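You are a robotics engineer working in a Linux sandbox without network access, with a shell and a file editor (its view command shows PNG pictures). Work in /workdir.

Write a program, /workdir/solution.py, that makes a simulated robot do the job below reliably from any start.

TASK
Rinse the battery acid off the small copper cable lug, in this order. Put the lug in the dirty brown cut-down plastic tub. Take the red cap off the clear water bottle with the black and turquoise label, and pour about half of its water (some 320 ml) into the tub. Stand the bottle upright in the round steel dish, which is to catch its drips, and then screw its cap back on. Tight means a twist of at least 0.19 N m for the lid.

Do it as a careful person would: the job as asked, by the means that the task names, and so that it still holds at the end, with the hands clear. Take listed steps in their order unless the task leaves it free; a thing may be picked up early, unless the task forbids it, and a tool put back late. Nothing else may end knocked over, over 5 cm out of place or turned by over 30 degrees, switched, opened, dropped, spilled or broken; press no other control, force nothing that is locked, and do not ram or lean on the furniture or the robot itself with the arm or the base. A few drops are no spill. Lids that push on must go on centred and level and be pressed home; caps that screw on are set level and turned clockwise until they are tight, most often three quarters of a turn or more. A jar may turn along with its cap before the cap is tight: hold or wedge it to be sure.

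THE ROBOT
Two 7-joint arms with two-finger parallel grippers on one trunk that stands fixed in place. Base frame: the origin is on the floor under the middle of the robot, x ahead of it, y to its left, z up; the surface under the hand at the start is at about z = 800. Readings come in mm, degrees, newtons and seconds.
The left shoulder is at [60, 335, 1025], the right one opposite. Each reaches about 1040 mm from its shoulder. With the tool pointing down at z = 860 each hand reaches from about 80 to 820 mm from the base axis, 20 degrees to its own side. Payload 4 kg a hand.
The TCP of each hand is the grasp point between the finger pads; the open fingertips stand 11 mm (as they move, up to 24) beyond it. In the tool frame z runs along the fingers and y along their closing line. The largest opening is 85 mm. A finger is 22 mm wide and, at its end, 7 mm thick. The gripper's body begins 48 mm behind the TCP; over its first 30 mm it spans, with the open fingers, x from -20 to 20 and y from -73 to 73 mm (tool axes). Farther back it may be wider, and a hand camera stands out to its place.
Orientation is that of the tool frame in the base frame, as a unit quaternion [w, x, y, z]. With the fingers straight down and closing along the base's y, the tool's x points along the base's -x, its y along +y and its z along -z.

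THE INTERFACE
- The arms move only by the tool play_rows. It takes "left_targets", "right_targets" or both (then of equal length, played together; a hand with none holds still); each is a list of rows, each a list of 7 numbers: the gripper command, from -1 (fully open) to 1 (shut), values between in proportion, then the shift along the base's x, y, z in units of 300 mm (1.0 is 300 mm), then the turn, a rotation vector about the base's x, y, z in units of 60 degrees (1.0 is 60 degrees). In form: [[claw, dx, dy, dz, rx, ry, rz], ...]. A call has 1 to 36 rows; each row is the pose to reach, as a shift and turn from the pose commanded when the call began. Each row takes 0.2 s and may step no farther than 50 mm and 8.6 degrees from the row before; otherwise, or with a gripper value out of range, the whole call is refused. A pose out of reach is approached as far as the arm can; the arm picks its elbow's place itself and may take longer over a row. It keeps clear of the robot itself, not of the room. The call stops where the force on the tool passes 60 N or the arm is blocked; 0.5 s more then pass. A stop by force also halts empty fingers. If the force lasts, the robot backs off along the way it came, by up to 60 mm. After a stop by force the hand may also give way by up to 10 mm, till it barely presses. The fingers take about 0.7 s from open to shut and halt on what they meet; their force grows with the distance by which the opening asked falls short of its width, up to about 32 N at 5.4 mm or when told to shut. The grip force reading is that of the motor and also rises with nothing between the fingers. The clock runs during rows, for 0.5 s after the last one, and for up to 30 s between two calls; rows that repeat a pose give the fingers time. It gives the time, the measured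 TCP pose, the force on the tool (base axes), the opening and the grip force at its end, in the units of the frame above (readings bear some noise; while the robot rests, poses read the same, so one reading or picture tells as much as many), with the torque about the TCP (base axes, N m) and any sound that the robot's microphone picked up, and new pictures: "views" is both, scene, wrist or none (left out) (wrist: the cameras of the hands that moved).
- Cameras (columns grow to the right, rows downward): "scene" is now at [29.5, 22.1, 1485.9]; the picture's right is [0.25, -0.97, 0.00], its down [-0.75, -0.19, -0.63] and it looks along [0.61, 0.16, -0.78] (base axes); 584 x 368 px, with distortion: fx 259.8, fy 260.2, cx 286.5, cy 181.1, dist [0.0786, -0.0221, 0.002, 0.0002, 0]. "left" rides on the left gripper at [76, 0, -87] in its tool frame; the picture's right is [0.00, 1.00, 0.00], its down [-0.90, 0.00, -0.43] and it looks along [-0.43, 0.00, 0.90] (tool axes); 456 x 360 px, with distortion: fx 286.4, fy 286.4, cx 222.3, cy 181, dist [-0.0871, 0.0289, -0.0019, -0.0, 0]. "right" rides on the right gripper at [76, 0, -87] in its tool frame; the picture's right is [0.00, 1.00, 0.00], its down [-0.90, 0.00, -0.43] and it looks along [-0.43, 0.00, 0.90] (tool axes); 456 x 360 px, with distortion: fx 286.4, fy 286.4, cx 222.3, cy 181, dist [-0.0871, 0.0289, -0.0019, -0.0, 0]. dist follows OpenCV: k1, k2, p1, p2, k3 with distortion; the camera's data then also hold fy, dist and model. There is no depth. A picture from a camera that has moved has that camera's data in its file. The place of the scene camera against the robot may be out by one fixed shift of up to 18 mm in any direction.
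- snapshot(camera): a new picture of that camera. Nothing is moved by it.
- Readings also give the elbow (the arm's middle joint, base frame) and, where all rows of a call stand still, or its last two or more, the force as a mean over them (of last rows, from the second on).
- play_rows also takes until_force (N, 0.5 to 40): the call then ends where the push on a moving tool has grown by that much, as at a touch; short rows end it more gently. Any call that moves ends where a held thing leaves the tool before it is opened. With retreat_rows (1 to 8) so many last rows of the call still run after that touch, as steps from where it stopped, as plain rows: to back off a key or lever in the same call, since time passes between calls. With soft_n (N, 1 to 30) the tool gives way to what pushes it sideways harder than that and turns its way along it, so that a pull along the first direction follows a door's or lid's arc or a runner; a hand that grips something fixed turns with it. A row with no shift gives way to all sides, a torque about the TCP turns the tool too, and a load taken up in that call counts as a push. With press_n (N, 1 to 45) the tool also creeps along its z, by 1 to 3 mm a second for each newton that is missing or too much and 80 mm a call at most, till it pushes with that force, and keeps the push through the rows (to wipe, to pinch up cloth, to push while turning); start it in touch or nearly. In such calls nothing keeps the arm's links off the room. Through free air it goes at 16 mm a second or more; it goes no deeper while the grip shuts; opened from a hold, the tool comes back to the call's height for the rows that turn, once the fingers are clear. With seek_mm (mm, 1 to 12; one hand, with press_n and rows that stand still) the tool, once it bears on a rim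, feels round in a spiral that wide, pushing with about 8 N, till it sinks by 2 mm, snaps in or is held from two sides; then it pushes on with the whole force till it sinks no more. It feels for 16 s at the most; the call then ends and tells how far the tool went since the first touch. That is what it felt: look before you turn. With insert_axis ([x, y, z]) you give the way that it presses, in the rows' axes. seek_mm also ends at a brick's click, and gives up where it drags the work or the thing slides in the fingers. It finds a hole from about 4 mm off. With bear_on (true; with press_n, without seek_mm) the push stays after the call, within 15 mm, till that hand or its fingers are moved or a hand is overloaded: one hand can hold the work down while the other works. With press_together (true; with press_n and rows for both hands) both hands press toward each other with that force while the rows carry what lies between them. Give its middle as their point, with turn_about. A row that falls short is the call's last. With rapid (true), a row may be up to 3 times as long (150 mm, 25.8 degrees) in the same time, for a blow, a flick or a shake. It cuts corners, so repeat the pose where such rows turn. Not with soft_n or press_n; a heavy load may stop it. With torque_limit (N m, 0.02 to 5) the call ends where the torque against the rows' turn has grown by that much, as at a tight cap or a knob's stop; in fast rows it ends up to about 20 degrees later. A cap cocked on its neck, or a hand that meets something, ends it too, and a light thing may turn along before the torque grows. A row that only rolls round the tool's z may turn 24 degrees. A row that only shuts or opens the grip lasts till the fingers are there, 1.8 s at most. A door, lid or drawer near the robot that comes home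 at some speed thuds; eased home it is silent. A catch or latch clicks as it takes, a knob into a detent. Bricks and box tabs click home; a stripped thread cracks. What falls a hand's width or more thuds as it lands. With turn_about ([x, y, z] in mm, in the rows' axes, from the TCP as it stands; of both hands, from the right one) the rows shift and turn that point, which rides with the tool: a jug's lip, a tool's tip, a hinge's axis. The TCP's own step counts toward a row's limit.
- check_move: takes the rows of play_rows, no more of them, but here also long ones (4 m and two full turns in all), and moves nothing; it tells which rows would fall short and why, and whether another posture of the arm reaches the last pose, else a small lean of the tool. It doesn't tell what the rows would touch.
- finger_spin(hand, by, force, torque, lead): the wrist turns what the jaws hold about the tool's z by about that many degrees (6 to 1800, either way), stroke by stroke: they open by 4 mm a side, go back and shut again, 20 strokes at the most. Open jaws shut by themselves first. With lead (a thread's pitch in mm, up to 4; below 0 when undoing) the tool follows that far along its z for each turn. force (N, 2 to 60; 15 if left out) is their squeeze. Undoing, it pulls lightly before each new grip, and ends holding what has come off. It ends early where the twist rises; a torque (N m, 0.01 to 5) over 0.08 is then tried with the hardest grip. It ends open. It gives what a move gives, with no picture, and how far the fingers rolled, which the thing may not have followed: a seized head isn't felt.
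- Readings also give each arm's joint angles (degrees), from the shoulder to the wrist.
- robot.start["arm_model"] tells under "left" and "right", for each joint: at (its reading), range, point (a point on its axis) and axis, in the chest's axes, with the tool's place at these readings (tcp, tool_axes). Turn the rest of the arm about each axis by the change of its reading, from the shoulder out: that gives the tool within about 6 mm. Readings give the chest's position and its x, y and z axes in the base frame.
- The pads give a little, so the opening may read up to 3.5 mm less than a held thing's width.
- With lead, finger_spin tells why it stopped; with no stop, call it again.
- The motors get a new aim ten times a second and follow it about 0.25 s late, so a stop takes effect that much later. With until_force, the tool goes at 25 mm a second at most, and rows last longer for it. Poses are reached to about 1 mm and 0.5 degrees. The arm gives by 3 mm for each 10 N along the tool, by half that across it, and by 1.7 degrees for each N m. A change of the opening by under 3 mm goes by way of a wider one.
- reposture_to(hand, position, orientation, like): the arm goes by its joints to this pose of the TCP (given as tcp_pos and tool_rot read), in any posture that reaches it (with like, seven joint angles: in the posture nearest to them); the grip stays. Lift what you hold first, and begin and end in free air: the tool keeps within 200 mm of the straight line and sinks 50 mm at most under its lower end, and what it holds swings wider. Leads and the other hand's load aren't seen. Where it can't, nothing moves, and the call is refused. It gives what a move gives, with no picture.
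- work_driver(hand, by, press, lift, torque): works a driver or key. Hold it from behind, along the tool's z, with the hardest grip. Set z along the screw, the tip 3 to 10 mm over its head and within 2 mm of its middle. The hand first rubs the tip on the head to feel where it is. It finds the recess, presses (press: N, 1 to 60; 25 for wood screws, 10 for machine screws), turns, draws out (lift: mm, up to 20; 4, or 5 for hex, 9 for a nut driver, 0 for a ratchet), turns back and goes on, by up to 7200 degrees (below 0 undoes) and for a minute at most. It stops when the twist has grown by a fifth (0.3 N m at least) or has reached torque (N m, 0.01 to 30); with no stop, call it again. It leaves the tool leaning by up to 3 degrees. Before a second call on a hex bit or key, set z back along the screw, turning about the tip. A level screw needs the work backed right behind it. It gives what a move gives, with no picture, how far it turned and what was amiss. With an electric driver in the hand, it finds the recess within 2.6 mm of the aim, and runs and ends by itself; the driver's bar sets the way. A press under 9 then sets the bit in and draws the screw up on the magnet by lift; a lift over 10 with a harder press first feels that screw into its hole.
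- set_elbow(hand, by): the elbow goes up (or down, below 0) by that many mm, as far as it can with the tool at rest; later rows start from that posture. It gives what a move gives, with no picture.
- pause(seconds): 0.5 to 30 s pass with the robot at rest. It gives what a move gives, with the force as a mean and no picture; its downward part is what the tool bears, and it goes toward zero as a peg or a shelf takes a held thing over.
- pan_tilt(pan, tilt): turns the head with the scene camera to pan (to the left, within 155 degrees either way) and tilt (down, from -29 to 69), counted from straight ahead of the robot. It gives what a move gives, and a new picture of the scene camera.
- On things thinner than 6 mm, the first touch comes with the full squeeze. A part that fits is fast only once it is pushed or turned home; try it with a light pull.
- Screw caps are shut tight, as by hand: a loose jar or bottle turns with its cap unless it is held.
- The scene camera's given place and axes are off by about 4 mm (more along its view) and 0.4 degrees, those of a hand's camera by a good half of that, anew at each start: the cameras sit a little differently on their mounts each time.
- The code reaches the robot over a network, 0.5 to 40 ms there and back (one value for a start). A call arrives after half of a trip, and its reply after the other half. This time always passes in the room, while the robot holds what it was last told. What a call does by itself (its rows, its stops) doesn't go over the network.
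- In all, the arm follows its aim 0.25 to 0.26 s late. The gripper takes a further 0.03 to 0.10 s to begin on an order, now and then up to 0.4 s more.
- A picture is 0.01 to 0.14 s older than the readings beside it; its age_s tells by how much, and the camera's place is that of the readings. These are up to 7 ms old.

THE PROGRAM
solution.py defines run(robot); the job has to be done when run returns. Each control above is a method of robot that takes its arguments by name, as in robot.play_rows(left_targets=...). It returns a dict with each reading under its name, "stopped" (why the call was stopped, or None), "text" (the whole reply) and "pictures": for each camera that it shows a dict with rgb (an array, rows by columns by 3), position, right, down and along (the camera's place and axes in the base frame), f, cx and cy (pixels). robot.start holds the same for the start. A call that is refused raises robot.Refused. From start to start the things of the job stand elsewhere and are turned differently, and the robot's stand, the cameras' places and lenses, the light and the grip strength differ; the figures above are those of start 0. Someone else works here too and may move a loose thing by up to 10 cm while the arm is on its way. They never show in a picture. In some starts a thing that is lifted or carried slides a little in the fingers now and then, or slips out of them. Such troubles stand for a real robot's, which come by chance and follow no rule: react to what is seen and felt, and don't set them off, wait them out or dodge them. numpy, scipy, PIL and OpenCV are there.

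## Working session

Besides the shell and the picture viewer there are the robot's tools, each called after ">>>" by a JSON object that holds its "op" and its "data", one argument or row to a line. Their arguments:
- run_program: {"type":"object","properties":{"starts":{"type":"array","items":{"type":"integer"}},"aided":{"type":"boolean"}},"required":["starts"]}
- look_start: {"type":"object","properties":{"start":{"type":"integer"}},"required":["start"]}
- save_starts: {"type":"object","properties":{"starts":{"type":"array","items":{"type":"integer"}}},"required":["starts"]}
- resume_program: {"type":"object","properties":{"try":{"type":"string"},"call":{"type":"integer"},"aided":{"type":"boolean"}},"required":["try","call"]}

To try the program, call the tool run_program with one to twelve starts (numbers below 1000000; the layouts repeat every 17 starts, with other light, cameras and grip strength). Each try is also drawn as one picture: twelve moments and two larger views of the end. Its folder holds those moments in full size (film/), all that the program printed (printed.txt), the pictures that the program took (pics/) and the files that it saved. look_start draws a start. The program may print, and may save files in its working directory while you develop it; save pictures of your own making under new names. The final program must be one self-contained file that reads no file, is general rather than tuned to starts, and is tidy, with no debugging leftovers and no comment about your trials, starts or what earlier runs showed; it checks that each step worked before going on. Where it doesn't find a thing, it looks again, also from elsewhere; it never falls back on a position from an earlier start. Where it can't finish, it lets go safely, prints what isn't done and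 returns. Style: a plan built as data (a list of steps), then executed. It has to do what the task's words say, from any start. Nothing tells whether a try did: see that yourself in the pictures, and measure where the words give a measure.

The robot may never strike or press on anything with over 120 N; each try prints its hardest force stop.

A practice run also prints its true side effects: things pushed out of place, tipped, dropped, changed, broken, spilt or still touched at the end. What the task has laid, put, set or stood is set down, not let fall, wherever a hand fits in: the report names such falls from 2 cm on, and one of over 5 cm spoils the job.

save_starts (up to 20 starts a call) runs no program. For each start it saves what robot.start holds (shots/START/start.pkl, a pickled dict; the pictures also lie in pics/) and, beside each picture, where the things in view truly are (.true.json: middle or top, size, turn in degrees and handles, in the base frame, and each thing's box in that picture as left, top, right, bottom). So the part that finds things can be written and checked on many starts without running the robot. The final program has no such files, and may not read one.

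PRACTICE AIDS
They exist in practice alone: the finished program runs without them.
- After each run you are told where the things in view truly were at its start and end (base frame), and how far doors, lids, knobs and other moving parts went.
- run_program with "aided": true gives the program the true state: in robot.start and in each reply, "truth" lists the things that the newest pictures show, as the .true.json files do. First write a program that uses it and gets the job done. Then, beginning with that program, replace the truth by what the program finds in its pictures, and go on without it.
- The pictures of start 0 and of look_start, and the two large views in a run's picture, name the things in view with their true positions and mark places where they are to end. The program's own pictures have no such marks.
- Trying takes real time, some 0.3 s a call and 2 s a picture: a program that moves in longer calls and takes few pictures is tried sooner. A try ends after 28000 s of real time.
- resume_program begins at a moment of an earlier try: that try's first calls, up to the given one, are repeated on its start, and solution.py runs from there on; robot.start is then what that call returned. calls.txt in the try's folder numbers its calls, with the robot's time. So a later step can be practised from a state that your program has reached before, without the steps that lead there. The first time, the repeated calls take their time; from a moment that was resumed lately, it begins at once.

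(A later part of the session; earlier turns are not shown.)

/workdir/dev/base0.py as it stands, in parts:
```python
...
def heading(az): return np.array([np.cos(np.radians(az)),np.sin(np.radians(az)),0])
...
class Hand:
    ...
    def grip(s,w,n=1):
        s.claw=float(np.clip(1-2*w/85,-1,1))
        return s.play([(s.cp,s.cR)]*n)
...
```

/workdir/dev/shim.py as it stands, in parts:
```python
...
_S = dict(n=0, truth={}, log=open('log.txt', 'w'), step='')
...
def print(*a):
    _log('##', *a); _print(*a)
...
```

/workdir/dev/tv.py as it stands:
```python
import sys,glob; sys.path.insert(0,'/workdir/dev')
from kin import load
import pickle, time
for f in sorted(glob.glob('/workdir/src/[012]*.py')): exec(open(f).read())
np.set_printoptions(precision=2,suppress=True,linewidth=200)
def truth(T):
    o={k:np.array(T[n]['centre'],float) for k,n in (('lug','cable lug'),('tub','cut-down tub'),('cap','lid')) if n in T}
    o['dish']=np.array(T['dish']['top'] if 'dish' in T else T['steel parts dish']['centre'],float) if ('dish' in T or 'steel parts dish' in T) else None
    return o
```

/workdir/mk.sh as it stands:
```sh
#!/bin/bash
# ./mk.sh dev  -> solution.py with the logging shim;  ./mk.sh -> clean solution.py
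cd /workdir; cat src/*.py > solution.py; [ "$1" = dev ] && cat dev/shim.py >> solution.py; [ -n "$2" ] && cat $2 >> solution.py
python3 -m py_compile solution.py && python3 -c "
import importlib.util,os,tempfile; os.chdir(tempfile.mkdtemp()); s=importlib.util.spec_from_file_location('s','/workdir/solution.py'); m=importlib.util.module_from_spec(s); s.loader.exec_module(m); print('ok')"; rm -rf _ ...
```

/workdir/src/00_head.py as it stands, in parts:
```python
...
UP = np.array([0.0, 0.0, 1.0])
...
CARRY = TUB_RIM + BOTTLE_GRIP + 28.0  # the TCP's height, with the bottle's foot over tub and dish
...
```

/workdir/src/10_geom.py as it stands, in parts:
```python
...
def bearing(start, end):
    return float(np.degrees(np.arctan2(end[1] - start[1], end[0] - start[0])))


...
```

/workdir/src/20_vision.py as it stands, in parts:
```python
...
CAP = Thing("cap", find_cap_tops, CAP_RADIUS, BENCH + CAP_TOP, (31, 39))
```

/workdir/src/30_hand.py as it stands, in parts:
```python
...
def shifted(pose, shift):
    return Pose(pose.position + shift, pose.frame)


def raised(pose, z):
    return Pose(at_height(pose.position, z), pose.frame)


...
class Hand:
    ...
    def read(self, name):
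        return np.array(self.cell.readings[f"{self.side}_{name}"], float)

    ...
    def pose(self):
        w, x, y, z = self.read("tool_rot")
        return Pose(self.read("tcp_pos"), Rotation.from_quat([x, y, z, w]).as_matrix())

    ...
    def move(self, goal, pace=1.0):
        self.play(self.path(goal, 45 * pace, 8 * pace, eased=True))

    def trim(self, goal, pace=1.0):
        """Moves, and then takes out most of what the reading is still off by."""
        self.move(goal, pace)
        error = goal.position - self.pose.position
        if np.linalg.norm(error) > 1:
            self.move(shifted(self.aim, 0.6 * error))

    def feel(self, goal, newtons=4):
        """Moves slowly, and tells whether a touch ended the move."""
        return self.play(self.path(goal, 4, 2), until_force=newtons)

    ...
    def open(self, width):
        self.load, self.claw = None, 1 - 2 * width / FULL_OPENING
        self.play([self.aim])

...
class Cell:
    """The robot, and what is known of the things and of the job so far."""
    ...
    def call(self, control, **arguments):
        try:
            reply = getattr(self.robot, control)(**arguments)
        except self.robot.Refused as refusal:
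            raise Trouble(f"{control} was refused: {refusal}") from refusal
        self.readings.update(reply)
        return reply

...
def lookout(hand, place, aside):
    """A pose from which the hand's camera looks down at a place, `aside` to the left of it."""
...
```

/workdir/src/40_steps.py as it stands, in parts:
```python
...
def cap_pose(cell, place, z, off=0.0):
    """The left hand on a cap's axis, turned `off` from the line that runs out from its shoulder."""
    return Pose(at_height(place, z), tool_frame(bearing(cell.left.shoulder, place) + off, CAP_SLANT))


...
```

```bash
cd /workdir; ls runs; cat dev/slide.py; python3 dev/slide.py runs/010_start*
```

```text
002_start0
003_start0
004_start0
005_start12
005_start4
009_start0
009_start1
009_start7
009_start9
010_start1
010_start2
010_start3
010_start4
010_start5
010_start6
010_start7
010_start9
import sys; exec(open('/workdir/dev/tv.py').read())
def R_(q): w,x,y,z=q; return Rotation.from_quat([x,y,z,w]).as_matrix()
for run in sys.argv[1:]:
    out=[];out2=[]
    for f in sorted(glob.glob(run+'/snap*')):
        d=pickle.load(open(f,'rb')); s=d['state']; t=d['truth']
        if 'bottle' in t and s['right_grasp_force']>5 and s['right_opening']>55:
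            o=turn([0,1,0],-72)@np.diag([1.,-1,-1])@R_(s['right_tool_rot']).T@(np.array(t['bottle']['centre'])-s['right_tcp_pos'])
            x=f"({o[0]:.0f},{o[2]-16:.0f})t{t['bottle']['tilt']}"
            out.append(f"{s['clock']:.0f}s{x}@{s['right_grasp_force']:.0f}")
        if 'lid' in t and s['left_grasp_force']>5 and s['left_opening']>25:
            o=turn([0,1,0],-30)@np.diag([1.,-1,-1])@R_(s['left_tool_rot']).T@(np.array(t['lid']['centre'])-s['left_tcp_pos'])
            out2.append(f"({o[0]:.0f},{o[2]+15:.0f})t{t['lid']['tilt']}")
    print(run[-10:],'B',' '.join(out[:8])); print('           C',' '.join(out2[:9]))
010_start1 B 78s(1,-1)t0@19 135s(1,-0)t0@20 140s(1,0)t60@20 174s(2,-0)t0@20 181s(2,-0)t0@20 195s(4,-1)t0@27 198s(4,-1)t0@27 208s(4,0)t0@26
           C (-1,-1)t0 (-1,-0)t0 (-1,-0)t0 (-1,-0)t0 (-1,-0)t0 (-1,-1)t0
010_start2 B 79s(1,-1)t0@19 133s(1,-30)t0@18 134s(1,-30)t0@19 139s(1,-30)t60@20 176s(0,-30)t0@19 183s(-0,-30)t3@19 190s(-0,-29)t3@19 194s(-1,-30)t3@19
           C (-0,-0)t0 (-0,-0)t0 (-0,-0)t0 (-1,-0)t0 (-0,-0)t0 (-0,-1)t0 (-0,-0)t0 (-0,0)t0 (-1,0)t0
010_start3 B 83s(2,-0)t0@21 136s(1,-0)t0@21 142s(2,-1)t60@22 174s(1,-1)t1@21 181s(2,-1)t0@21 192s(1,1)t1@19 195s(1,1)t1@19 200s(1,1)t1@19
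           C (-1,-1)t0 (-1,-1)t0 (-0,0)t0 (-0,-0)t0 (-0,-0)t0 (-0,-0)t0
010_start4 B 80s(0,-0)t0@24 130s(0,-4)t0@22 135s(1,-3)t60@23 168s(-0,-3)t1@23 174s(0,-4)t1@23 182s(1,0)t1@22 185s(1,1)t1@22 201s(0,0)t1@22
           C (0,-0)t0 (0,-0)t0 (-0,0)t0 (0,0)t0 (0,0)t0 (-2,2)t2
010_start5 B 84s(2,-0)t0@24 134s(2,-26)t0@24 139s(1,-37)t60@22 175s(1,-36)t3@22 181s(2,-36)t2@22 186s(1,-37)t2@22 190s(2,-37)t2@22 196s(2,-36)t3@22
           C (-1,-1)t0 (-1,-1)t0 (-0,-0)t0 (-0,-0)t0 (-1,-1)t0 (-1,-1)t0 (-1,-0)t0 (-1,-0)t0 (-1,-0)t0
010_start6 B 83s(3,-1)t0@19
           C (-3,3)t7 (-3,3)t7 (-3,3)t7 (-3,3)t7 (-3,3)t7 (-3,3)t7 (-3,3)t7 (-3,3)t7
010_start7 B 84s(0,-1)t0@25 145s(-0,-0)t0@24 150s(0,-1)t60@25 185s(1,-1)t0@24 192s(1,-1)t0@23 199s(1,1)t1@21 202s(1,1)t1@21 203s(1,1)t1@21
           C 
010_start9 B 96s(1,-1)t0@20 149s(2,-1)t0@20 155s(2,-1)t60@21 190s(2,-1)t0@19 196s(-2,-5)t4@18 210s(6,0)t0@20 212s(5,0)t0@20 217s(6,1)t0@21
           C (-1,-0)t1 (-2,-0)t1 (-1,-1)t1 (-1,-1)t1 (-1,-1)t1 (-1,-0)t1
```

```bash
cd /workdir && for s in 2 5 6; do echo "=== $s"; awk '/===== take hold/,0' runs/010_start$s/log.txt | grep -v "spot" | grep -n -E "squeeze|=====|play_r r|pause|>|##" | cut -c1-190 | sed -n '8,32p'; done
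```

```text
=== 2
19:  74.9 play_r r 5  p[469.  170.7 905.5] w85.1/0 e[ 461 -396 1142] F[0.2 0.8 0.4] T[0.01, 0.01, -0.01] q[ -8  75 -66 111  19 -19  58]
21:  76.0 play_r r 1  p[468.9 170.8 905.5] w77.9/0 e[ 461 -396 1142] F[ 0.5  0.2 -0.4] T[-0.02, 0.02, -0.01] q[ -8  75 -66 111  19 -19  58]
22:  77.0 play_r r 1  p[469.  170.5 905.8] w72.0/16 e[ 461 -396 1142] F[ 0.1 -0.1  0.7] T[-0.08, -0.03, 0.03] q[ -8  75 -66 111  19 -19  58]
23:## squeeze 67.5 72.0 16.3
24:  77.9 play_r r 1  p[469.  170.5 905.7] w78.1/0 e[ 461 -396 1142] F[0.  0.2 0.2] T[0.01, -0.01, 0.01] q[ -8  75 -66 111  19 -19  58]
25:  79.4 play_r r 1  p[468.9 170.4 906.3] w71.8/19 e[ 461 -396 1142] F[ 0.7 -0.2  2. ] T[-0.07, 0.01, -0.04] q[ -8  75 -66 111  19 -19  57]
26:## squeeze 66.0 71.8 18.9
28:===== take the cap off
45:===== pour half of the water into the tub
48: 119.9 play_r r 9  p[ 468.9  171.2 1006.3] w71.8/19 e[ 420 -409 1228] F[ 0.3 -0.1 -6.4] T[0.01, 0.02, 0.05] q[-11  62 -72 110  13 -11  51]
49: 125.4 pause r  {'seconds': 5} p[ 468.7  171.2 1005.9] w71.8/19 e[ 422 -407 1227] F[-0.3  0.  -7.2] T[-0.03, -0.01, 0.02] q[-11  62 -72 110  13 -11  51]
50: 129.6 play_r r 18  p[ 299.4  -91.1 1005.4] w71.8/19 e[ 306 -668 1089] F[ 0.3  0.5 -6.2] T[0.0, -0.01, 0.01] q[-52  82 -96 124  18  42  68]
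55: 134.8 play_r r 2  p[ 299.9 -105.9 1005.8] w71.8/19 e[ 289 -676 1083] F[ 0.1 -0.5 -6.3] T[-0.02, -0.01, 0.0] q[-55  83 -97 124  18  44  68]
56: 139.2 play_r r 19  p[ 301.1 -104.6  933.3] w72.2/20 e[ 356 -625 1070] F[-0.3  0.3 -7.1] T[0.13, -0.3, 0.0] q[-44  85 -73 110   1  59  44]
58: 141.6 play_r r 9  p[ 291.6 -108.9  908.5] w72.2/20 e[ 364 -619 1050] F[ 0.4  0.6 -6.7] T[0.13, -0.32, -0.05] q[-42  88 -66 108  -3  62  37]
59: 144.6 play_r r 12  p[ 289.8 -109.4  912.7] w72.2/20 e[ 366 -618 1046] F[-0.2 -0.1 -6.3] T[0.11, -0.23, 0.03] q[-42  88 -65 108  -5  63  32]
60: 147.1 pause r  {'seconds': 2} p[ 289.7 -109.3  912.7] w72.2/20 e[ 366 -618 1046] F[-0.9  0.5 -5.5] T[0.1, -0.21, 0.0] q[-42  88 -65 108  -5  63  32]
61:## tilt 85.0 missing 173
62: 148.3 play_r r 3  p[ 289.9 -109.5  917.2] w72.2/20 e[ 365 -620 1047] F[ 1.  -0.2 -5.6] T[0.08, -0.21, 0.0] q[-42  88 -64 108  -6  64  31]
63: 150.8 pause r  {'seconds': 2} p[ 290.  -109.5  917.2] w72.2/20 e[ 365 -620 1047] F[-0.7  0.6 -4.3] T[0.05, -0.15, 0.04] q[-42  88 -64 108  -6  64  31]
64:## tilt 86.5 missing 85
65: 151.8 play_r r 2  p[ 290.3 -109.5  920.2] w72.2/20 e[ 367 -618 1052] F[ 0.8 -0.6 -3.2] T[0.05, -0.16, 0.01] q[-42  87 -64 108  -7  64  30]
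66: 154.3 pause r  {'seconds': 2} p[ 290.3 -109.5  920.1] w71.8/19 e[ 367 -618 1052] F[ 0.  -0.1 -3. ] T[0.05, -0.13, -0.01] q[-42  87 -64 108  -7  64  30]
67:## tilt 87.7 missing 35
68: 155.0 play_r r 1  p[ 289.1 -109.2  921.4] w71.8/20 e[ 367 -618 1052] F[-0.7  0.7 -3.9] T[0.07, -0.16, -0.05] q[-42  87 -64 108  -7  64  30]
=== 5
18:  74.1 play_r r 3  p[383.6 247.5 924.4] w84.8/0 e[ 459 -319 1156] F[ 0.7  0.2 -0.3] T[0.03, -0.01, -0.01] q[  3  73 -67 109  18 -17  55]
19:  75.0 play_r r 2  p[383.2 247.8 925. ] w84.8/0 e[ 461 -321 1158] F[-0.1  1.   0.5] T[0.05, -0.04, 0.0] q[  3  73 -67 109  18 -17  55]
21:  76.7 play_r r 5  p[382.5 309.2 904.8] w84.8/0 e[ 459 -257 1137] F[-0.8  0.1 -0.1] T[-0.01, 0.02, -0.02] q[ 12  75 -64 100  18 -17  55]
23:  77.8 play_r r 1  p[382.5 309.6 904.9] w78.8/0 e[ 459 -257 1134] F[ 0.3 -0.2  0.3] T[0.03, 0.02, -0.03] q[ 12  75 -64 100  18 -17  54]
24:  79.3 play_r r 1  p[382.4 309.6 905.5] w70.7/13 e[ 458 -261 1137] F[-2.   0.7  0.5] T[-0.02, 0.02, 0.01] q[ 11  76 -65 100  18 -16  54]
25:## squeeze 67.5 70.7 13.1
26:  80.2 play_r r 1  p[382.9 309.7 904.2] w78.7/0 e[ 461 -257 1134] F[-0.2 -0.2  0.4] T[0.03, 0.06, 0.0] q[ 12  76 -65 100  18 -16  54]
27:  81.7 play_r r 1  p[382.7 309.4 905.6] w70.0/16 e[ 457 -258 1139] F[ 0.  -0.3  1.8] T[-0.08, 0.06, 0.03] q[ 12  75 -64 100  18 -17  54]
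28:## squeeze 64.83740458015266 70.0 16.2
29:  82.7 play_r r 1  p[382.7 309.6 904.5] w78.7/0 e[ 457 -256 1134] F[-0.2 -1.4  0.5] T[-0.04, 0.03, -0.02] q[ 12  75 -64 100  18 -17  54]
30:  84.1 play_r r 1  p[382.9 309.5 905. ] w69.3/24 e[ 456 -258 1137] F[0.  0.1 0. ] T[-0.06, -0.06, 0.04] q[ 12  75 -64 100  18 -17  54]
31:## squeeze 64.0 69.3 24.4
33:===== take the cap off
50:===== pour half of the water into the tub
53: 121.5 play_r r 9  p[ 382.9  309.3 1004.9] w69.3/24 e[ 422 -272 1228] F[ 0.4 -0.6 -6.3] T[0.01, 0.01, -0.01] q[ 11  62 -67  99  12 -10  49]
54: 127.0 pause r  {'seconds': 5} p[ 382.8  309.3 1004.4] w69.3/25 e[ 424 -273 1223] F[-0.1  0.4 -7.1] T[-0.01, 0.05, -0.01] q[ 11  62 -67  99  12 -10  49]
55: 131.1 play_r r 18  p[ 308.6   -3.5 1004.8] w69.3/25 e[ 375 -590 1121] F[ 0.4  0.6 -6.5] T[-0.02, -0.02, 0.0] q[-38  78 -92 122  19  29  65]
58: 134.7 play_r r 2  p[ 308.6   -3.2 1004.7] w69.3/24 e[ 375 -590 1121] F[-0.1 -0.7 -6.2] T[0.01, -0.04, -0.01] q[-38  78 -92 122  19  29  65]
59: 139.0 play_r r 19  p[311.3  -2.  933.6] w69.9/22 e[ 417 -546 1062] F[-0.5  0.3 -6.5] T[0.1, -0.29, 0.0] q[-30  86 -75 107  -2  48  42]
61: 141.4 play_r r 9  p[300.2  -6.1 908.1] w69.9/22 e[ 423 -541 1033] F[ 0.5  0.6 -6.9] T[0.05, -0.37, 0.01] q[-29  90 -69 105  -6  51  35]
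62: 144.4 play_r r 12  p[299.1  -6.4 912.4] w69.9/22 e[ 424 -538 1028] F[-0.5 -0.4 -6.4] T[0.1, -0.26, 0.01] q[-28  90 -67 105 -10  53  31]
63: 146.9 pause r  {'seconds': 2} p[299.1  -6.4 912.6] w69.4/22 e[ 424 -538 1028] F[-0.2 -0.2 -5.2] T[0.05, -0.24, 0.0] q[-28  90 -67 105 -10  53  31]
64:## tilt 85.0 missing 178
65: 148.0 play_r r 3  p[299.6  -6.4 916.8] w69.4/22 e[ 427 -536 1034] F[ 0.   0.6 -4.5] T[0.1, -0.2, 0.02] q[-28  89 -67 105 -11  53  30]
66: 150.6 pause r  {'seconds': 2} p[299.5  -6.4 916.8] w69.4/22 e[ 427 -536 1034] F[-0.3 -0.3 -4.3] T[0.03, -0.2, 0.0] q[-28  89 -67 105 -11  53  30]
=== 6
18:  73.5 play_r r 3  p[416.1 304.7 924.8] w84.8/0 e[ 413 -200 1211] F[-0.9  0.3 -0.5] T[0.0, 0.01, -0.01] q[ 21  64 -55 107  -3 -43  52]
20:  75.2 play_r r 5  p[437.5 363.9 904.9] w84.8/0 e[ 412 -160 1179] F[ 0.   0.2 -0.5] T[0.04, 0.02, -0.03] q[ 27  69 -53  94  -3 -37  54]
21:  76.1 play_r r 2  p[438.6 361.5 905.8] w84.8/0 e[ 414 -164 1177] F[ 0.7  0.  -0.2] T[0.02, 0.0, 0.02] q[ 26  69 -53  94  -3 -37  54]
23:  77.4 play_r r 1  p[438.3 361.4 905. ] w78.2/0 e[ 414 -164 1179] F[ 0.6 -0.3  0. ] T[0.02, -0.02, -0.01] q[ 26  69 -53  94  -3 -37  54]
24:  78.8 play_r r 1  p[437.4 361.7 905.2] w71.7/15 e[ 414 -164 1179] F[-2.9  1.5  0.5] T[0.0, 0.02, -0.01] q[ 26  69 -53  94  -3 -37  54]
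25:## squeeze 67.5 71.7 15.1
26:  79.7 play_r r 1  p[437.6 361.6 905.2] w78.4/0 e[ 414 -164 1179] F[0.3 0.  0. ] T[0.01, 0.0, 0.01] q[ 26  69 -53  94  -3 -37  54]
27:  80.7 play_r r 1  p[437.5 361.5 905.6] w71.2/18 e[ 416 -165 1182] F[-0.1  0.3  0.9] T[0.0, 0.03, -0.02] q[ 26  69 -53  94  -3 -37  54]
28:## squeeze 65.7 71.2 18.1
29:  81.6 play_r r 1  p[437.5 361.5 905.5] w78.1/0 e[ 416 -165 1182] F[ 1.   0.1 -0.5] T[0.0, 0.0, -0.02] q[ 26  69 -53  94  -3 -37  54]
30:  83.0 play_r r 1  p[438.  361.3 906. ] w71.5/19 e[ 416 -165 1182] F[-0.3 -0.2  2.5] T[0.04, 0.04, 0.04] q[ 26  69 -53  94  -3 -37  54]
31:## squeeze 65.2 71.5 19.3
33:===== take the cap off
51:===== pour half of the water into the tub
54: 123.0 play_r r 9  p[ 437.9  362.5 1004.3] w65.3/0 e[ 373 -180 1265] F[-0.2  0.6 -0.3] T[-0.01, 0.02, 0.01] q[ 27  56 -53  93 -14 -28  54]
55:      > stopped in row 9 (right hand): the held thing left the tool; the commanded pose is now the measured one
56:## Tried to pour half of the water into the tub, but the bottle slipped out of the fingers.
59: 125.7 play_r r 2  p[ 437.9  363.6 1005.1] w64.9/0 e[ 372 -183 1263] F[ 0.7  1.  -0.7] T[0.03, 0.02, 0.0] q[ 27  56 -52  93 -14 -28  54]
60: 131.2 pause r  {'seconds': 5} p[ 438.1  363.5 1005.2] w64.9/0 e[ 372 -183 1263] F[-0.4  0.   0.1] T[0.0, 0.01, 0.0] q[ 27  56 -52  93 -14 -28  54]
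61: 137.4 play_r r 28  p[ 382.8 -127.7 1004.8] w65.2/0 e[ 239 -703 1106] F[ 0.   0.  -0.2] T[0.04, -0.06, -0.01] q[-63  80 -94 125  20  31  64]
64: 142.3 play_r r 2  p[ 383.  -127.5 1004.7] w65.2/0 e[ 242 -701 1106] F[-0.2  1.2  0.8] T[0.02, 0.03, 0.0] q[-63  80 -94 125  20  31  64]
65: 146.6 play_r r 19  p[ 385.7 -128.1  933.2] w65.2/0 e[ 294 -677 1061] F[-0.9  0.2  0.4] T[-0.02, 0.02, -0.02] q[-54  86 -75 111   1  48  41]
67: 148.9 play_r r 9  p[ 374.  -128.5  908.7] w65.2/0 e[ 303 -672 1029] F[-1.1 -0.5  1.4] T[-0.04, 0.02, 0.02] q[-53  90 -69 109  -4  52  35]
68: 151.9 play_r r 12  p[ 372.7 -128.2  912.4] w65.2/0 e[ 305 -672 1026] F[-0.2 -0.6  0.2] T[-0.01, 0.02, 0.01] q[-53  91 -68 108  -6  53  30]
69: 154.4 pause r  {'seconds': 2} p[ 372.7 -128.2  912.4] w65.2/0 e[ 304 -672 1025] F[ 0.1  0.2 -0.8] T[-0.04, 0.01, 0.02] q[-53  91 -68 108  -6  53  30]
```

```bash
cd /workdir && for s in 7 6; do echo "=== $s"; awk '/===== take the cap off/,0' runs/010_start$s/log.txt | grep -v "spot" | cut -c1-210 | sed -n '12,32p'; done; cat runs/010_start7/calls.txt | sed -n '60,70p' | cut -c1-200; ls runs/010_start7 | head -50 | tr '\n' ' '
```

```text
=== 7
 104.5 play_r l 1  p[ 448.1  397.1 1053.3] w50.0/0 e[  87  340 1444] F[ 0.6  0.6 -0.7] T[-0.02, -0.05, 0.03] q[ -3   4 -16 109  34  61 -86]
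 109.4 play_r l 19  p[ 448.   397.5 1052.3] w50.0/0 e[  89  340 1444] F[-0.4 -0.2 -0.4] T[0.02, -0.02, -0.01] q[ -6   4  28 110 -35  63  90]
 110.3 play_r l 2  p[ 447.   395.9 1053.7] w50.0/0 e[  89  337 1448] F[ 0.1 -1.2  0.2] T[0.01, -0.03, 0.0] q[ -6   4  28 110 -35  63  90]
 111.5 play_r l 1  p[ 447.1  396.3 1053.8] w34.4/44 e[  89  337 1448] F[ 1.3  1.9 -0.7] T[0.0, -0.05, 0.02] q[ -6   4  28 110 -35  63  90]
 115.4 play_r l 15  p[ 447.9  396.3 1054.7] w34.4/44 e[  88  335 1444] F[-0.4  0.2  2.9] T[0.03, 0.03, 0.0] q[ -3   4 -16 109  34  61 -87]
 117.1 play_r l 6 {'until_force': 4} p[ 447.6  397.4 1076.8] w34.4/44 e[  77  337 1442] F[-0.3  0.2 -0.3] T[0.03, -0.01, -0.02] q[ -4   3 -16 106  32  64 -84]
 118.1 play_r l 2  p[ 447.2  396.9 1104.3] w34.4/43 e[  69  335 1443] F[ 0.  -1.3 -0.2] T[0.0, -0.05, -0.01] q[ -4   2 -16 102  31  69 -80]
===== pour half of the water into the tub
 119.4 play_r l 4  p[ 449.8  396.  1200.3] w34.4/44 e[  65  333 1447] F[-0.4  0.9  0.4] T[0.02, 0.02, 0.0] q[ -3   1 -15  85  28  84 -71]
 121.4 play_r l 7  p[ 401.3  498.8 1199.3] w33.8/44 e[ -38  346 1434] F[0.  0.  0.1] T[-0.01, 0.02, 0.02] q[  4 -14  22  97   9  66  -8]
 123.7 play_r r 9  p[ 448.6  396.6 1004.8] w71.0/24 e[ 366 -154 1252] F[-0.2  0.6 -6.3] T[0.01, -0.01, 0.02] q[ 31  58 -50  85 -18 -24  57]
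 129.2 pause r  {'seconds': 5} p[ 448.6  396.4 1004.3] w71.0/24 e[ 366 -154 1252] F[-1.2  0.5 -6.5] T[0.0, 0.01, -0.02] q[ 31  58 -50  85 -18 -24  57]
 137.0 play_r r 36  p[ 331.2 -285.2 1005.2] w71.0/24 e[  16 -744 1065] F[-0.3  0.5 -6.8] T[0.01, 0.01, 0.04] q[ -94   86 -100  127   19   51   67]
 138.3 play_r r 4  p[ 327.4 -304.7 1005.4] w71.0/24 e[   1 -744 1054] F[-0.3 -0.1 -6.7] T[0.0, 0.0, 0.02] q[ -96   87 -101  124   18   56   68]
 142.2 play_r l 24  p[ 490.3   21.8 1198.2] w0.0/26 e[ 123  302 1437] F[ 0.  -1.4 -1.5] T[0.04, -0.1, 0.03] q[ 28  10 -14  76  10  67 -17]
      > heard: thud
      > stopped in row 17 (left hand): the held thing left the tool; the commanded pose is now the measured one
## Tried to pour half of the water into the tub, but the cap slipped out of the fingers.
 143.1 play_r r 2  p[ 327.4 -305.5 1005. ] w71.0/25 e[   1 -744 1054] F[ 1.4 -0.5 -7.2] T[0.01, 0.0, 0.04] q[ -96   87 -101  124   18   56   69]
 145.0 play_r l 7  p[ 528.3 -176.3 1202.2] w0.0/26 e[ 246  178 1374] F[ 0.7 -0.1  0.1] T[-0.03, 0.02, -0.04] q[ 40  35 -19  38  14  78  -4]
 145.0 snap 13 left lug [ 456. -329.  809.] y1.0 t0; tub [ 465. -330.  837.] y51.0 t0; bottle [ 328. -306. 1021.] y-163.0 t0; lid [380. -45. 811.] y53.0 t180
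=== 6
 104.1 play_r l 1  p[ 440.1  364.8 1052.6] w50.1/0 e[  76  334 1447] F[ 0.1 -0.2 -0.1] T[-0.01, 0.0, 0.04] q[  7   2 -10 111  33  61 -87]
 108.7 play_r l 19  p[ 440.7  362.8 1052.2] w50.1/0 e[  31  504 1406] F[ 0.6  0.  -1.1] T[-0.02, 0.01, 0.03] q[ 77 -26  82 112   2  52  53]
 109.6 play_r l 2  p[ 439.7  363.8 1052.7] w50.1/0 e[  31  506 1406] F[ 0.  -1.2 -0.3] T[0.02, -0.03, -0.02] q[ 77 -26  81 112   2  53  53]
 110.7 play_r l 1  p[ 439.5  363.7 1052.8] w34.2/34 e[  31  506 1406] F[-0.7 -0.8  0.4] T[-0.03, 0.04, -0.01] q[ 77 -26  81 112   2  53  53]
 114.3 play_r l 15  p[ 439.8  364.  1054.4] w34.2/34 e[  73  331 1446] F[-1.6  2.3 -1. ] T[0.07, 0.03, -0.01] q[  8   2 -10 111  34  61 -87]
 116.0 play_r l 6 {'until_force': 4} p[ 439.7  363.2 1077.4] w34.2/34 e[  68  335 1443] F[ 0.   0.4 -0.7] T[0.0, 0.03, 0.01] q[  8   1 -10 108  32  65 -84]
 117.0 play_r l 2  p[ 440.2  364.  1104.8] w34.2/34 e[  58  334 1450] F[ 0.2  0.7 -0.3] T[-0.06, -0.02, 0.03] q[  8   0 -10 104  30  69 -81]
===== pour half of the water into the tub
 118.3 play_r l 4  p[ 440.5  363.9 1199.3] w34.2/34 e[  50  337 1444] F[ 0.4 -0.6  0.2] T[0.02, 0.01, 0.02] q[  8  -1 -10  87  28  84 -72]
 120.2 play_r l 6  p[ 400.1  499.6 1199.6] w34.2/34 e[ -47  383 1428] F[-0.5 -0.6 -0.2] T[0.0, 0.01, -0.04] q[ 23 -17  34  97  17  68 -15]
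 123.0 play_r r 9  p[ 437.9  362.5 1004.3] w65.3/0 e[ 373 -180 1265] F[-0.2  0.6 -0.3] T[-0.01, 0.02, 0.01] q[ 27  56 -53  93 -14 -28  54]
      > stopped in row 9 (right hand): the held thing left the tool; the commanded pose is now the measured one
## Tried to pour half of the water into the tub, but the bottle slipped out of the fingers.
 123.9 play_r l 2  p[ 399.8  499.6 1199.2] w34.2/34 e[ -48  381 1430] F[-0.2  0.2  0.4] T[0.01, 0.02, -0.03] q[ 23 -17  34  97  17  68 -15]
 124.8 play_r l 2  p[ 399.8  499.6 1199.2] w34.2/34 e[ -48  381 1430] F[ 0.1  0.9 -0.6] T[-0.01, 0.02, 0.02] q[ 23 -17  34  97  17  68 -15]
 125.7 play_r r 2  p[ 437.9  363.6 1005.1] w64.9/0 e[ 372 -183 1263] F[ 0.7  1.  -0.7] T[0.03, 0.02, 0.0] q[ 27  56 -52  93 -14 -28  54]
 131.2 pause r  {'seconds': 5} p[ 438.1  363.5 1005.2] w64.9/0 e[ 372 -183 1263] F[-0.4  0.   0.1] T[0.0, 0.01, 0.0] q[ 27  56 -52  93 -14 -28  54]
 137.4 play_r r 28  p[ 382.8 -127.7 1004.8] w65.2/0 e[ 239 -703 1106] F[ 0.   0.  -0.2] T[0.04, -0.06, -0.01] q[-63  80 -94 125  20  31  64]
 141.3 play_r l 17  p[ 547.6   29.8 1199.2] w34.2/34 e[ 144  265 1433] F[-0.4 -0.5 -0.4] T[0.02, -0.03, 0.01] q[40 14 13 70 -6 66  5]
 141.3 snap 13 left lug [ 512. -133.  809.] y24.0 t0; tub [ 519. -129.  837.] y164.0 t0; bottle [439. 364. 921.] y-126.0 t0; lid [ 545.   31. 1187.] y84.0 t7; dish [655. 178. 821.] y102.0 t0
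 142.3 play_r r 2  p[ 383.  -127.5 1004.7] w65.2/0 e[ 242 -701 1106] F[-0.2  1.2  0.8] T[0.02, 0.03, 0.0] q[-63  80 -94 125  20  31  64]
60 109.4 s play_rows
61 110.3 s play_rows
62 111.5 s play_rows
63 115.4 s play_rows
64 117.1 s play_rows
65 118.1 s play_rows
66 119.4 s play_rows
67 121.4 s play_rows
68 123.7 s play_rows
69 129.2 s pause
70 137.0 s play_rows
calls.txt film film.png log.txt pics printed.txt snap_000_right_put_lug_in.pkl snap_001_right_put_lug_in.pkl snap_002_right_put_lug_in.pkl snap_003_right_put_lug_in.pkl snap_004_right_put_lug_in.pkl snap_005_left_hold_bottl.pkl snap_006_left_hold_bottl.pkl snap_007_left_hold_bottl.pkl snap_008_left_hold_bottl.pkl snap_009_left_hold_bottl.pkl snap_010_left_hold_bottl.pkl snap_011_left_hold_bottl.pkl snap_012_left_hold_bottl.pkl snap_013_left_pour.pkl snap_014_left_pour.pkl snap_015_left_stand_bott.pkl snap_016_left_stand_bott.pkl snap_017_left_stand_bott.pkl snap_018_left_set_cap_on.pkl snap_019_left_set_cap_on.pkl snap_020_left_set_cap_on.pkl snap_021_left_set_cap_on.pkl solution.py 
```

```bash
cd /workdir && for s in 2 5 6; do echo "== $s"; grep -n -A3 "===== pour" runs/010_start$s/log.txt | cut -c1-60; grep -E " (11[5-9]|12[0-3])\.[0-9] s" runs/010_start$s/calls.txt | tr '\n' ';'; echo; done; for s in 1 2 3 4 5 6 7 9; do echo -n "$s lug: "; grep -E "play_r r 1 " runs/010_start$s/log.txt | grep -oE "w(9|10|11|8)\.[0-9]/[0-9]+" | head -1 | tr '\n' ' '; grep squeeze runs/010_start$s/log.txt | awk '{printf "%.1f>%s/%s  ",$3,$4,$5}'; echo; done
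```

```text
== 2
84:===== pour half of the water into the tub
85- 114.6 play_r l 4  p[ 470.1  170.5 1198.9] w34.5/30 e[ 10
86- 117.5 play_r l 12  p[ 399.6  500.1 1199.8] w34.5/30 e[ -
87- 119.9 play_r r 9  p[ 468.9  171.2 1006.3] w71.8/19 e[ 42
64 117.5 s play_rows;65 119.9 s play_rows;
== 5
88:===== pour half of the water into the tub
89- 117.1 play_r l 4  p[ 383.2  311.9 1199.6] w34.3/27 e[  -
90- 119.1 play_r l 7  p[ 400.4  501.  1199.5] w34.3/27 e[ -4
91- 121.5 play_r r 9  p[ 382.9  309.3 1004.9] w69.3/24 e[ 42
66 115.8 s play_rows;67 117.1 s play_rows;68 119.1 s play_rows;69 121.5 s play_rows;
== 6
89:===== pour half of the water into the tub
90- 118.3 play_r l 4  p[ 440.5  363.9 1199.3] w34.2/34 e[  5
91- 120.2 play_r l 6  p[ 400.1  499.6 1199.6] w34.2/34 e[ -4
92- 123.0 play_r r 9  p[ 437.9  362.5 1004.3] w65.3/0 e[ 373
66 116.0 s play_rows;67 117.0 s play_rows;68 118.3 s play_rows;69 120.2 s play_rows;70 123.0 s play_rows;71 123.9 s play_rows;
1 lug: w10.0/30 67.5>70.2/13.3  65.3>69.6/18.9  64.2>69.4/18.7  67.5>70.3/13.0  65.1>69.5/18.2  63.7>69.3/26.6  
2 lug: w10.0/30 67.5>72.0/16.3  66.0>71.8/18.9  
3 lug: w10.2/33 67.5>72.1/18.6  66.2>71.6/21.1  67.5>71.7/18.3  66.2>72.0/18.9  
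4 lug: w10.0/41 67.5>71.4/24.4  67.5>71.2/21.6  
5 lug: w9.9/27 67.5>70.7/13.1  64.8>70.0/16.2  64.0>69.3/24.4  
6 lug: w9.8/34 67.5>71.7/15.1  65.7>71.2/18.1  65.2>71.5/19.3  
7 lug: w9.7/43 67.5>71.9/20.6  66.8>71.0/24.8  67.5>71.7/21.1  
9 lug: w10.0/33 67.5>71.4/15.8  65.5>70.4/20.9  64.7>70.5/20.1  67.5>70.7/13.0  64.8>69.9/19.4  63.9>69.6/20.3  
```

```bash
cd /workdir && cat dev/sheet.py dev/tv.py; ls runs/010_start5/snap*; python3 dev/sheet.py view/s5.png 3 1 runs/010_start5/snap_01[3-8]*
```

```text
import sys,glob,pickle,cv2,numpy as np,os
# usage: sheet.py out cols scale files...
out,cols,sc=sys.argv[1],int(sys.argv[2]),float(sys.argv[3]); ims=[]
for f in sys.argv[4:]:
    im=pickle.load(open(f,'rb'))['pic']['rgb'][:,:,::-1].copy() if f.endswith('.pkl') else cv2.imread(f)
    im=cv2.resize(im,None,fx=sc,fy=sc,interpolation=cv2.INTER_CUBIC if sc>1 else cv2.INTER_AREA)
    cv2.putText(im,os.path.basename(f)[:-4].replace('snap_',''),(4,14),0,0.5,(0,255,255),1); ims.append(im)
H=max(i.shape[0] for i in ims); W=max(i.shape[1] for i in ims)
ims=[cv2.copyMakeBorder(i,0,H-i.shape[0],0,W-i.shape[1],0) for i in ims]
while len(ims)%cols: ims.append(np.zeros_like(ims[0]))
cv2.imwrite(out,np.vstack([np.hstack(ims[i:i+cols]) for i in range(0,len(ims),cols)]))
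import sys,glob; sys.path.insert(0,'/workdir/dev')
from kin import load
import pickle, time
for f in sorted(glob.glob('/workdir/src/[012]*.py')): exec(open(f).read())
np.set_printoptions(precision=2,suppress=True,linewidth=200)
def truth(T):
    o={k:np.array(T[n]['centre'],float) for k,n in (('lug','cable lug'),('tub','cut-down tub'),('cap','lid')) if n in T}
    o['dish']=np.array(T['dish']['top'] if 'dish' in T else T['steel parts dish']['centre'],float) if ('dish' in T or 'steel parts dish' in T) else None
    return o
runs/010_start5/snap_000_right_put_lug_in.pkl
runs/010_start5/snap_001_right_put_lug_in.pkl
runs/010_start5/snap_002_right_put_lug_in.pkl
runs/010_start5/snap_003_right_put_lug_in.pkl
runs/010_start5/snap_004_right_put_lug_in.pkl
runs/010_start5/snap_005_left_hold_bottl.pkl
runs/010_start5/snap_006_left_hold_bottl.pkl
runs/010_start5/snap_007_left_hold_bottl.pkl
runs/010_start5/snap_008_left_hold_bottl.pkl
runs/010_start5/snap_009_left_hold_bottl.pkl
runs/010_start5/snap_010_left_hold_bottl.pkl
runs/010_start5/snap_011_left_hold_bottl.pkl
runs/010_start5/snap_012_left_hold_bottl.pkl
runs/010_start5/snap_013_left_pour.pkl
runs/010_start5/snap_014_left_pour.pkl
runs/010_start5/snap_015_left_stand_bott.pkl
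runs/010_start5/snap_016_left_stand_bott.pkl
runs/010_start5/snap_017_left_stand_bott.pkl
runs/010_start5/snap_018_left_stand_bott.pkl
runs/010_start5/snap_019_left_stand_bott.pkl
runs/010_start5/snap_020_left_stand_bott.pkl
runs/010_start5/snap_021_left_stand_bott.pkl
runs/010_start5/snap_022_left_stand_bott.pkl
```

View /workdir/view/s5.png

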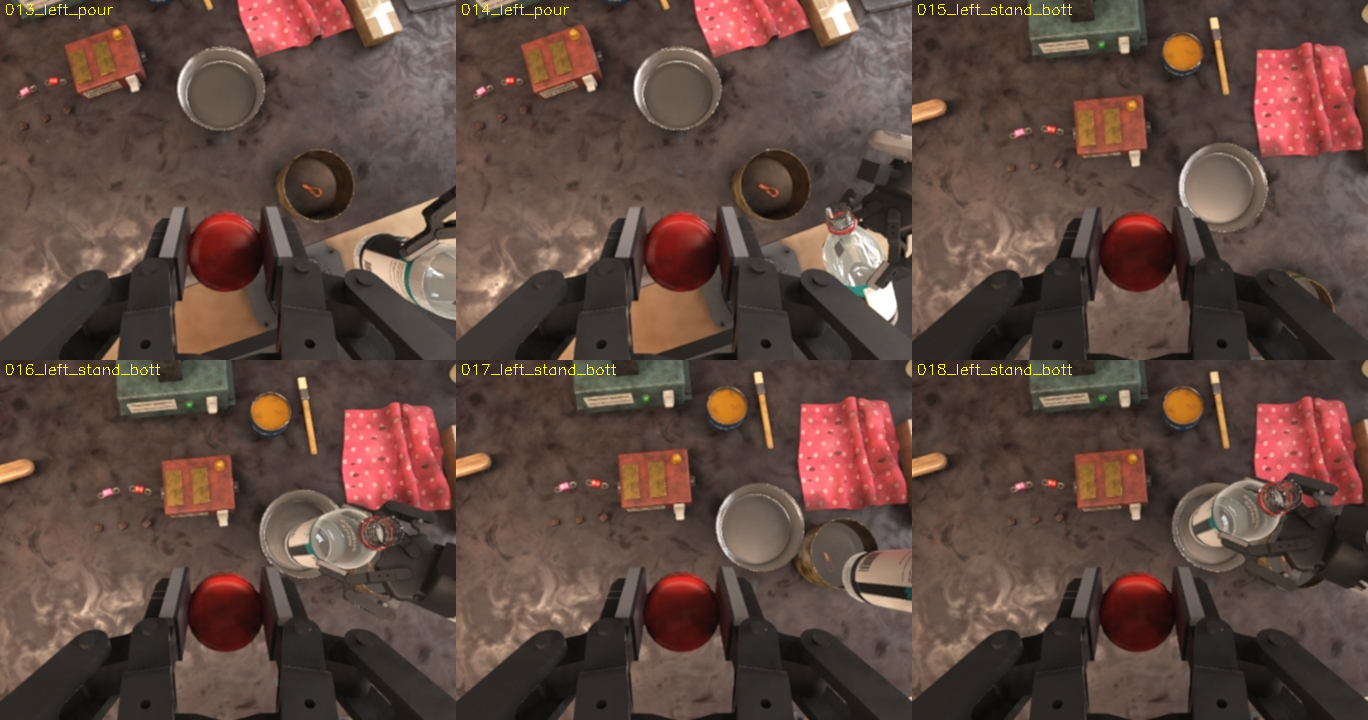

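```bash
cd /workdir && cat > dev/e5.py <<'EOF'

def run(robot):
    cell = Cell(robot); r = cell.right; l = cell.left
    l.claw = 1.0
    w = float(r.read("opening")) - 6
    def where(tag):
        rep = cell.call("snapshot", camera="right")
        rep = cell.call("snapshot", camera="scene")
        b = _S['truth']['bottle']
        print(tag, 'rel', np.array(b['centre']) - r.pose.position, 'tilt', b['tilt'], 'grip', r.read('opening'), r.read('grasp_force'))
    r.claw = 1 - 2 * w / 85
    for _ in range(4):
        w -= 3.2
        r.open(w)
        print('asked', round(w, 1), r.read('opening'), r.read('grasp_force'))
        if r.read('grasp_force') > 27: break
    where('before')
    r.move(raised(r.aim, CARRY), 0.4)
    where('lifted')
    r.move(shifted(r.aim, np.array([-50, -200., 0])), 0.6)
    where('carried')
    r.move(shifted(r.aim, np.array([50, 200., 0])), 0.6)
    where('back')
    r.move(shifted(r.aim, np.array([0, 0, 60.])), 0.6)
    r.move(shifted(r.aim, np.array([0, 0, -60.])), 0.6)
    where('updown')
EOF
./mk.sh dev dev/e5.py
```

```text
ok
```

>>> {"op": "resume_program", "data": {
  "try": "010_start6",
  "call": 69,
  "aided": true
}}

```text
start 6: the program crashed; ended at 124 s after 4 calls; force stops 0; side effects: battery water/cap is still touched; picture: runs/011_start6/film.png
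truly, at the start (base frame, mm): cable lug middle [469.0, -436.0, 805.0], turned -78.0 degrees; cut-down tub middle [518.0, -128.0, 837.0], turned 165.0 degrees; deionised water bottle middle [437.0, 363.0, 921.0], turned -131.0 degrees; dish top [655.0, 178.0, 814.0], turned 102.0 degrees; lid middle [437.0, 363.0, 1035.0], turned -131.0 degrees; tester switch middle [668.0, 282.0, 824.0], turned to -17.9 degrees (shut -18.0, open 18.0)
truly, at the end (base frame, mm): cut-down tub middle [519.0, -129.0, 837.0], turned 164.0 degrees; deionised water bottle middle [440.0, 366.0, 921.0], turned -128.0 degrees; dish top [655.0, 178.0, 814.0], turned 102.0 degrees; lid middle [398.0, 499.0, 1186.0], turned 141.0 degrees; tester switch middle [668.0, 282.0, 824.0], turned to -17.9 degrees (shut -18.0, open 18.0); new carbon brush middle [670.0, 420.0, 807.0], turned -50.0 degrees; new carbon brush middle [670.0, 465.0, 807.0], turned -70.0 degrees; new carbon brush middle [670.0, 510.0, 807.0], turned -90.0 degrees; steel parts dish middle [655.0, 178.0, 821.0], turned 102.0 degrees; 50 amp fuse link middle [735.0, 430.0, 804.0], turned -108.0 degrees; 30 amp fuse link middle [735.0, 490.0, 804.0], turned -78.0 degrees
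truly, parts that move: tester switch turns from -18 (shut) to 18 (open) degrees: -17.9 at the start, -17.9 to -17.9 on the way, -17.9 at the end; shift fork turns from 0 (shut) to 22 (open) degrees: -0 at the start, -0 to -0 on the way, -0 at the end; centre plate turns from 0 (shut) to 360 (open) degrees: 0 at the start, 0 to 0 on the way, 0 at the end; drive pinion slides from 0 (shut) to 15 (open) mm: -0 at the start, -0 to -0 on the way, -0 at the end; growler switch turns from -18 (shut) to 18 (open) degrees: -17.9 at the start, -17.9 to -17.9 on the way, -17.9 at the end
asked 61.6 70.1 30.1
before rel [ 0.9  2.9 14.8] tilt 0 grip 70.1 30.1
Traceback (most recent call last):
  File "solution.py", line 1062, in run
    r.move(raised(r.aim, CARRY), 0.4)
    ~~~~~~^^^^^^^^^^^^^^^^^^^^^^^^^^^
  File "solution.py", line 433, in move
    self.play(self.path(goal, 45 * pace, 8 * pace, eased=True))
    ~~~~~~~~~^^^^^^^^^^^^^^^^^^^^^^^^^^^^^^^^^^^^^^^^^^^^^^^^^^
  File "solution.py", line 422, in play
    raise Trouble(f"the {self.side} hand did not get there: {stopped or 'it fell short'}")
<run_path>.Trouble: the right hand did not get there: stopped in row 9 (right hand): the held thing left the tool; the commanded pose is now the measured one
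```

```bash
cd /workdir
cat > dev/e6.py <<'EOF'

def run(robot):
    cell = Cell(robot); r = cell.right; l = cell.left
    l.claw = 1.0
    r.open(85)
    g = r.aim
    for dz in (0, 10, 20, 30, 45, 60):
        r.trim(shifted(g, dz * UP), 0.5)
        cell.call("snapshot", camera="right")
    r.trim(g, 0.5)
    # the cap: set it down on the bench, look at it
    l.load = CAP
    spot_ = np.array([450., 520., 0.])
    l.move(cap_pose(cell, spot_, 900))
    l.move(cap_pose(cell, spot_, 840))
    print(l.feel(cap_pose(cell, spot_, 815), 3), l.pose.position)
    l.open(50)
    l.move(cap_pose(cell, spot_, 890)); cell.call("snapshot", camera="left")
    l.move(cap_pose(cell, spot_, 1100)); cell.call("snapshot", camera="left")
    l.move(lookout(l, r.pose.position, 0)); cell.call("snapshot", camera="left")
    l.move(cap_pose(cell, r.pose.position, 1110)); cell.call("snapshot", camera="left")
    l.move(cap_pose(cell, r.pose.position - 40 * heading(bearing(l.shoulder, r.pose.position)), 1090)); cell.call("snapshot", camera="left")
    cell.call("snapshot", camera="scene")
EOF
./mk.sh dev dev/e6.py
```

```text
ok
```

>>> {"op": "resume_program", "data": {
  "try": "010_start6",
  "call": 69,
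  "aided": true
}}

```text
start 6: the program ran to its end; ended at 150 s after 36 calls; force stops 0; side effects: none; picture: runs/012_start6/film.png
truly, at the start (base frame, mm): cable lug middle [469.0, -436.0, 805.0], turned -78.0 degrees; cut-down tub middle [518.0, -128.0, 837.0], turned 165.0 degrees; deionised water bottle middle [437.0, 363.0, 921.0], turned -131.0 degrees; dish top [655.0, 178.0, 814.0], turned 102.0 degrees; lid middle [437.0, 363.0, 1035.0], turned -131.0 degrees; tester switch middle [668.0, 282.0, 824.0], turned to -17.9 degrees (shut -18.0, open 18.0)
truly, at the end (base frame, mm): cut-down tub middle [519.0, -129.0, 837.0], turned 164.0 degrees; deionised water bottle middle [439.0, 364.0, 921.0], turned -130.0 degrees; dish top [655.0, 178.0, 814.0], turned 102.0 degrees; lid middle [448.0, 519.0, 811.0], turned 141.0 degrees; tester switch middle [668.0, 282.0, 824.0], turned to -17.9 degrees (shut -18.0, open 18.0); new carbon brush middle [670.0, 420.0, 807.0], turned -50.0 degrees; new carbon brush middle [670.0, 465.0, 807.0], turned -70.0 degrees; new carbon brush middle [670.0, 510.0, 807.0], turned -90.0 degrees; steel parts dish middle [655.0, 178.0, 821.0], turned 102.0 degrees; 50 amp fuse link middle [735.0, 430.0, 804.0], turned -108.0 degrees; 30 amp fuse link middle [735.0, 490.0, 804.0], turned -78.0 degrees; growler switch middle [866.0, 284.0, 840.0], turned to -17.9 degrees (shut -18.0, open 18.0)
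truly, parts that move: tester switch turns from -18 (shut) to 18 (open) degrees: -17.9 at the start, -17.9 to -17.9 on the way, -17.9 at the end; growler switch turns from -18 (shut) to 18 (open) degrees: -17.9 at the start, -17.9 to -17.9 on the way, -17.9 at the end; vice jaw slides from 0 (shut) to 80 (open) mm: 0 at the start, 0 to 0 on the way, 0 at the end; vice screw bar turns from 0 (shut) to 200 (open) degrees: 0 at the start, 0 to 0 on the way, 0 at the end
True [449.6 520.7 825.8]
```

```bash
cd /workdir && python3 dev/sheet.py view/s6.png 4 0.85 runs/012_start6/snap_0*
```

```text
(no output)
```

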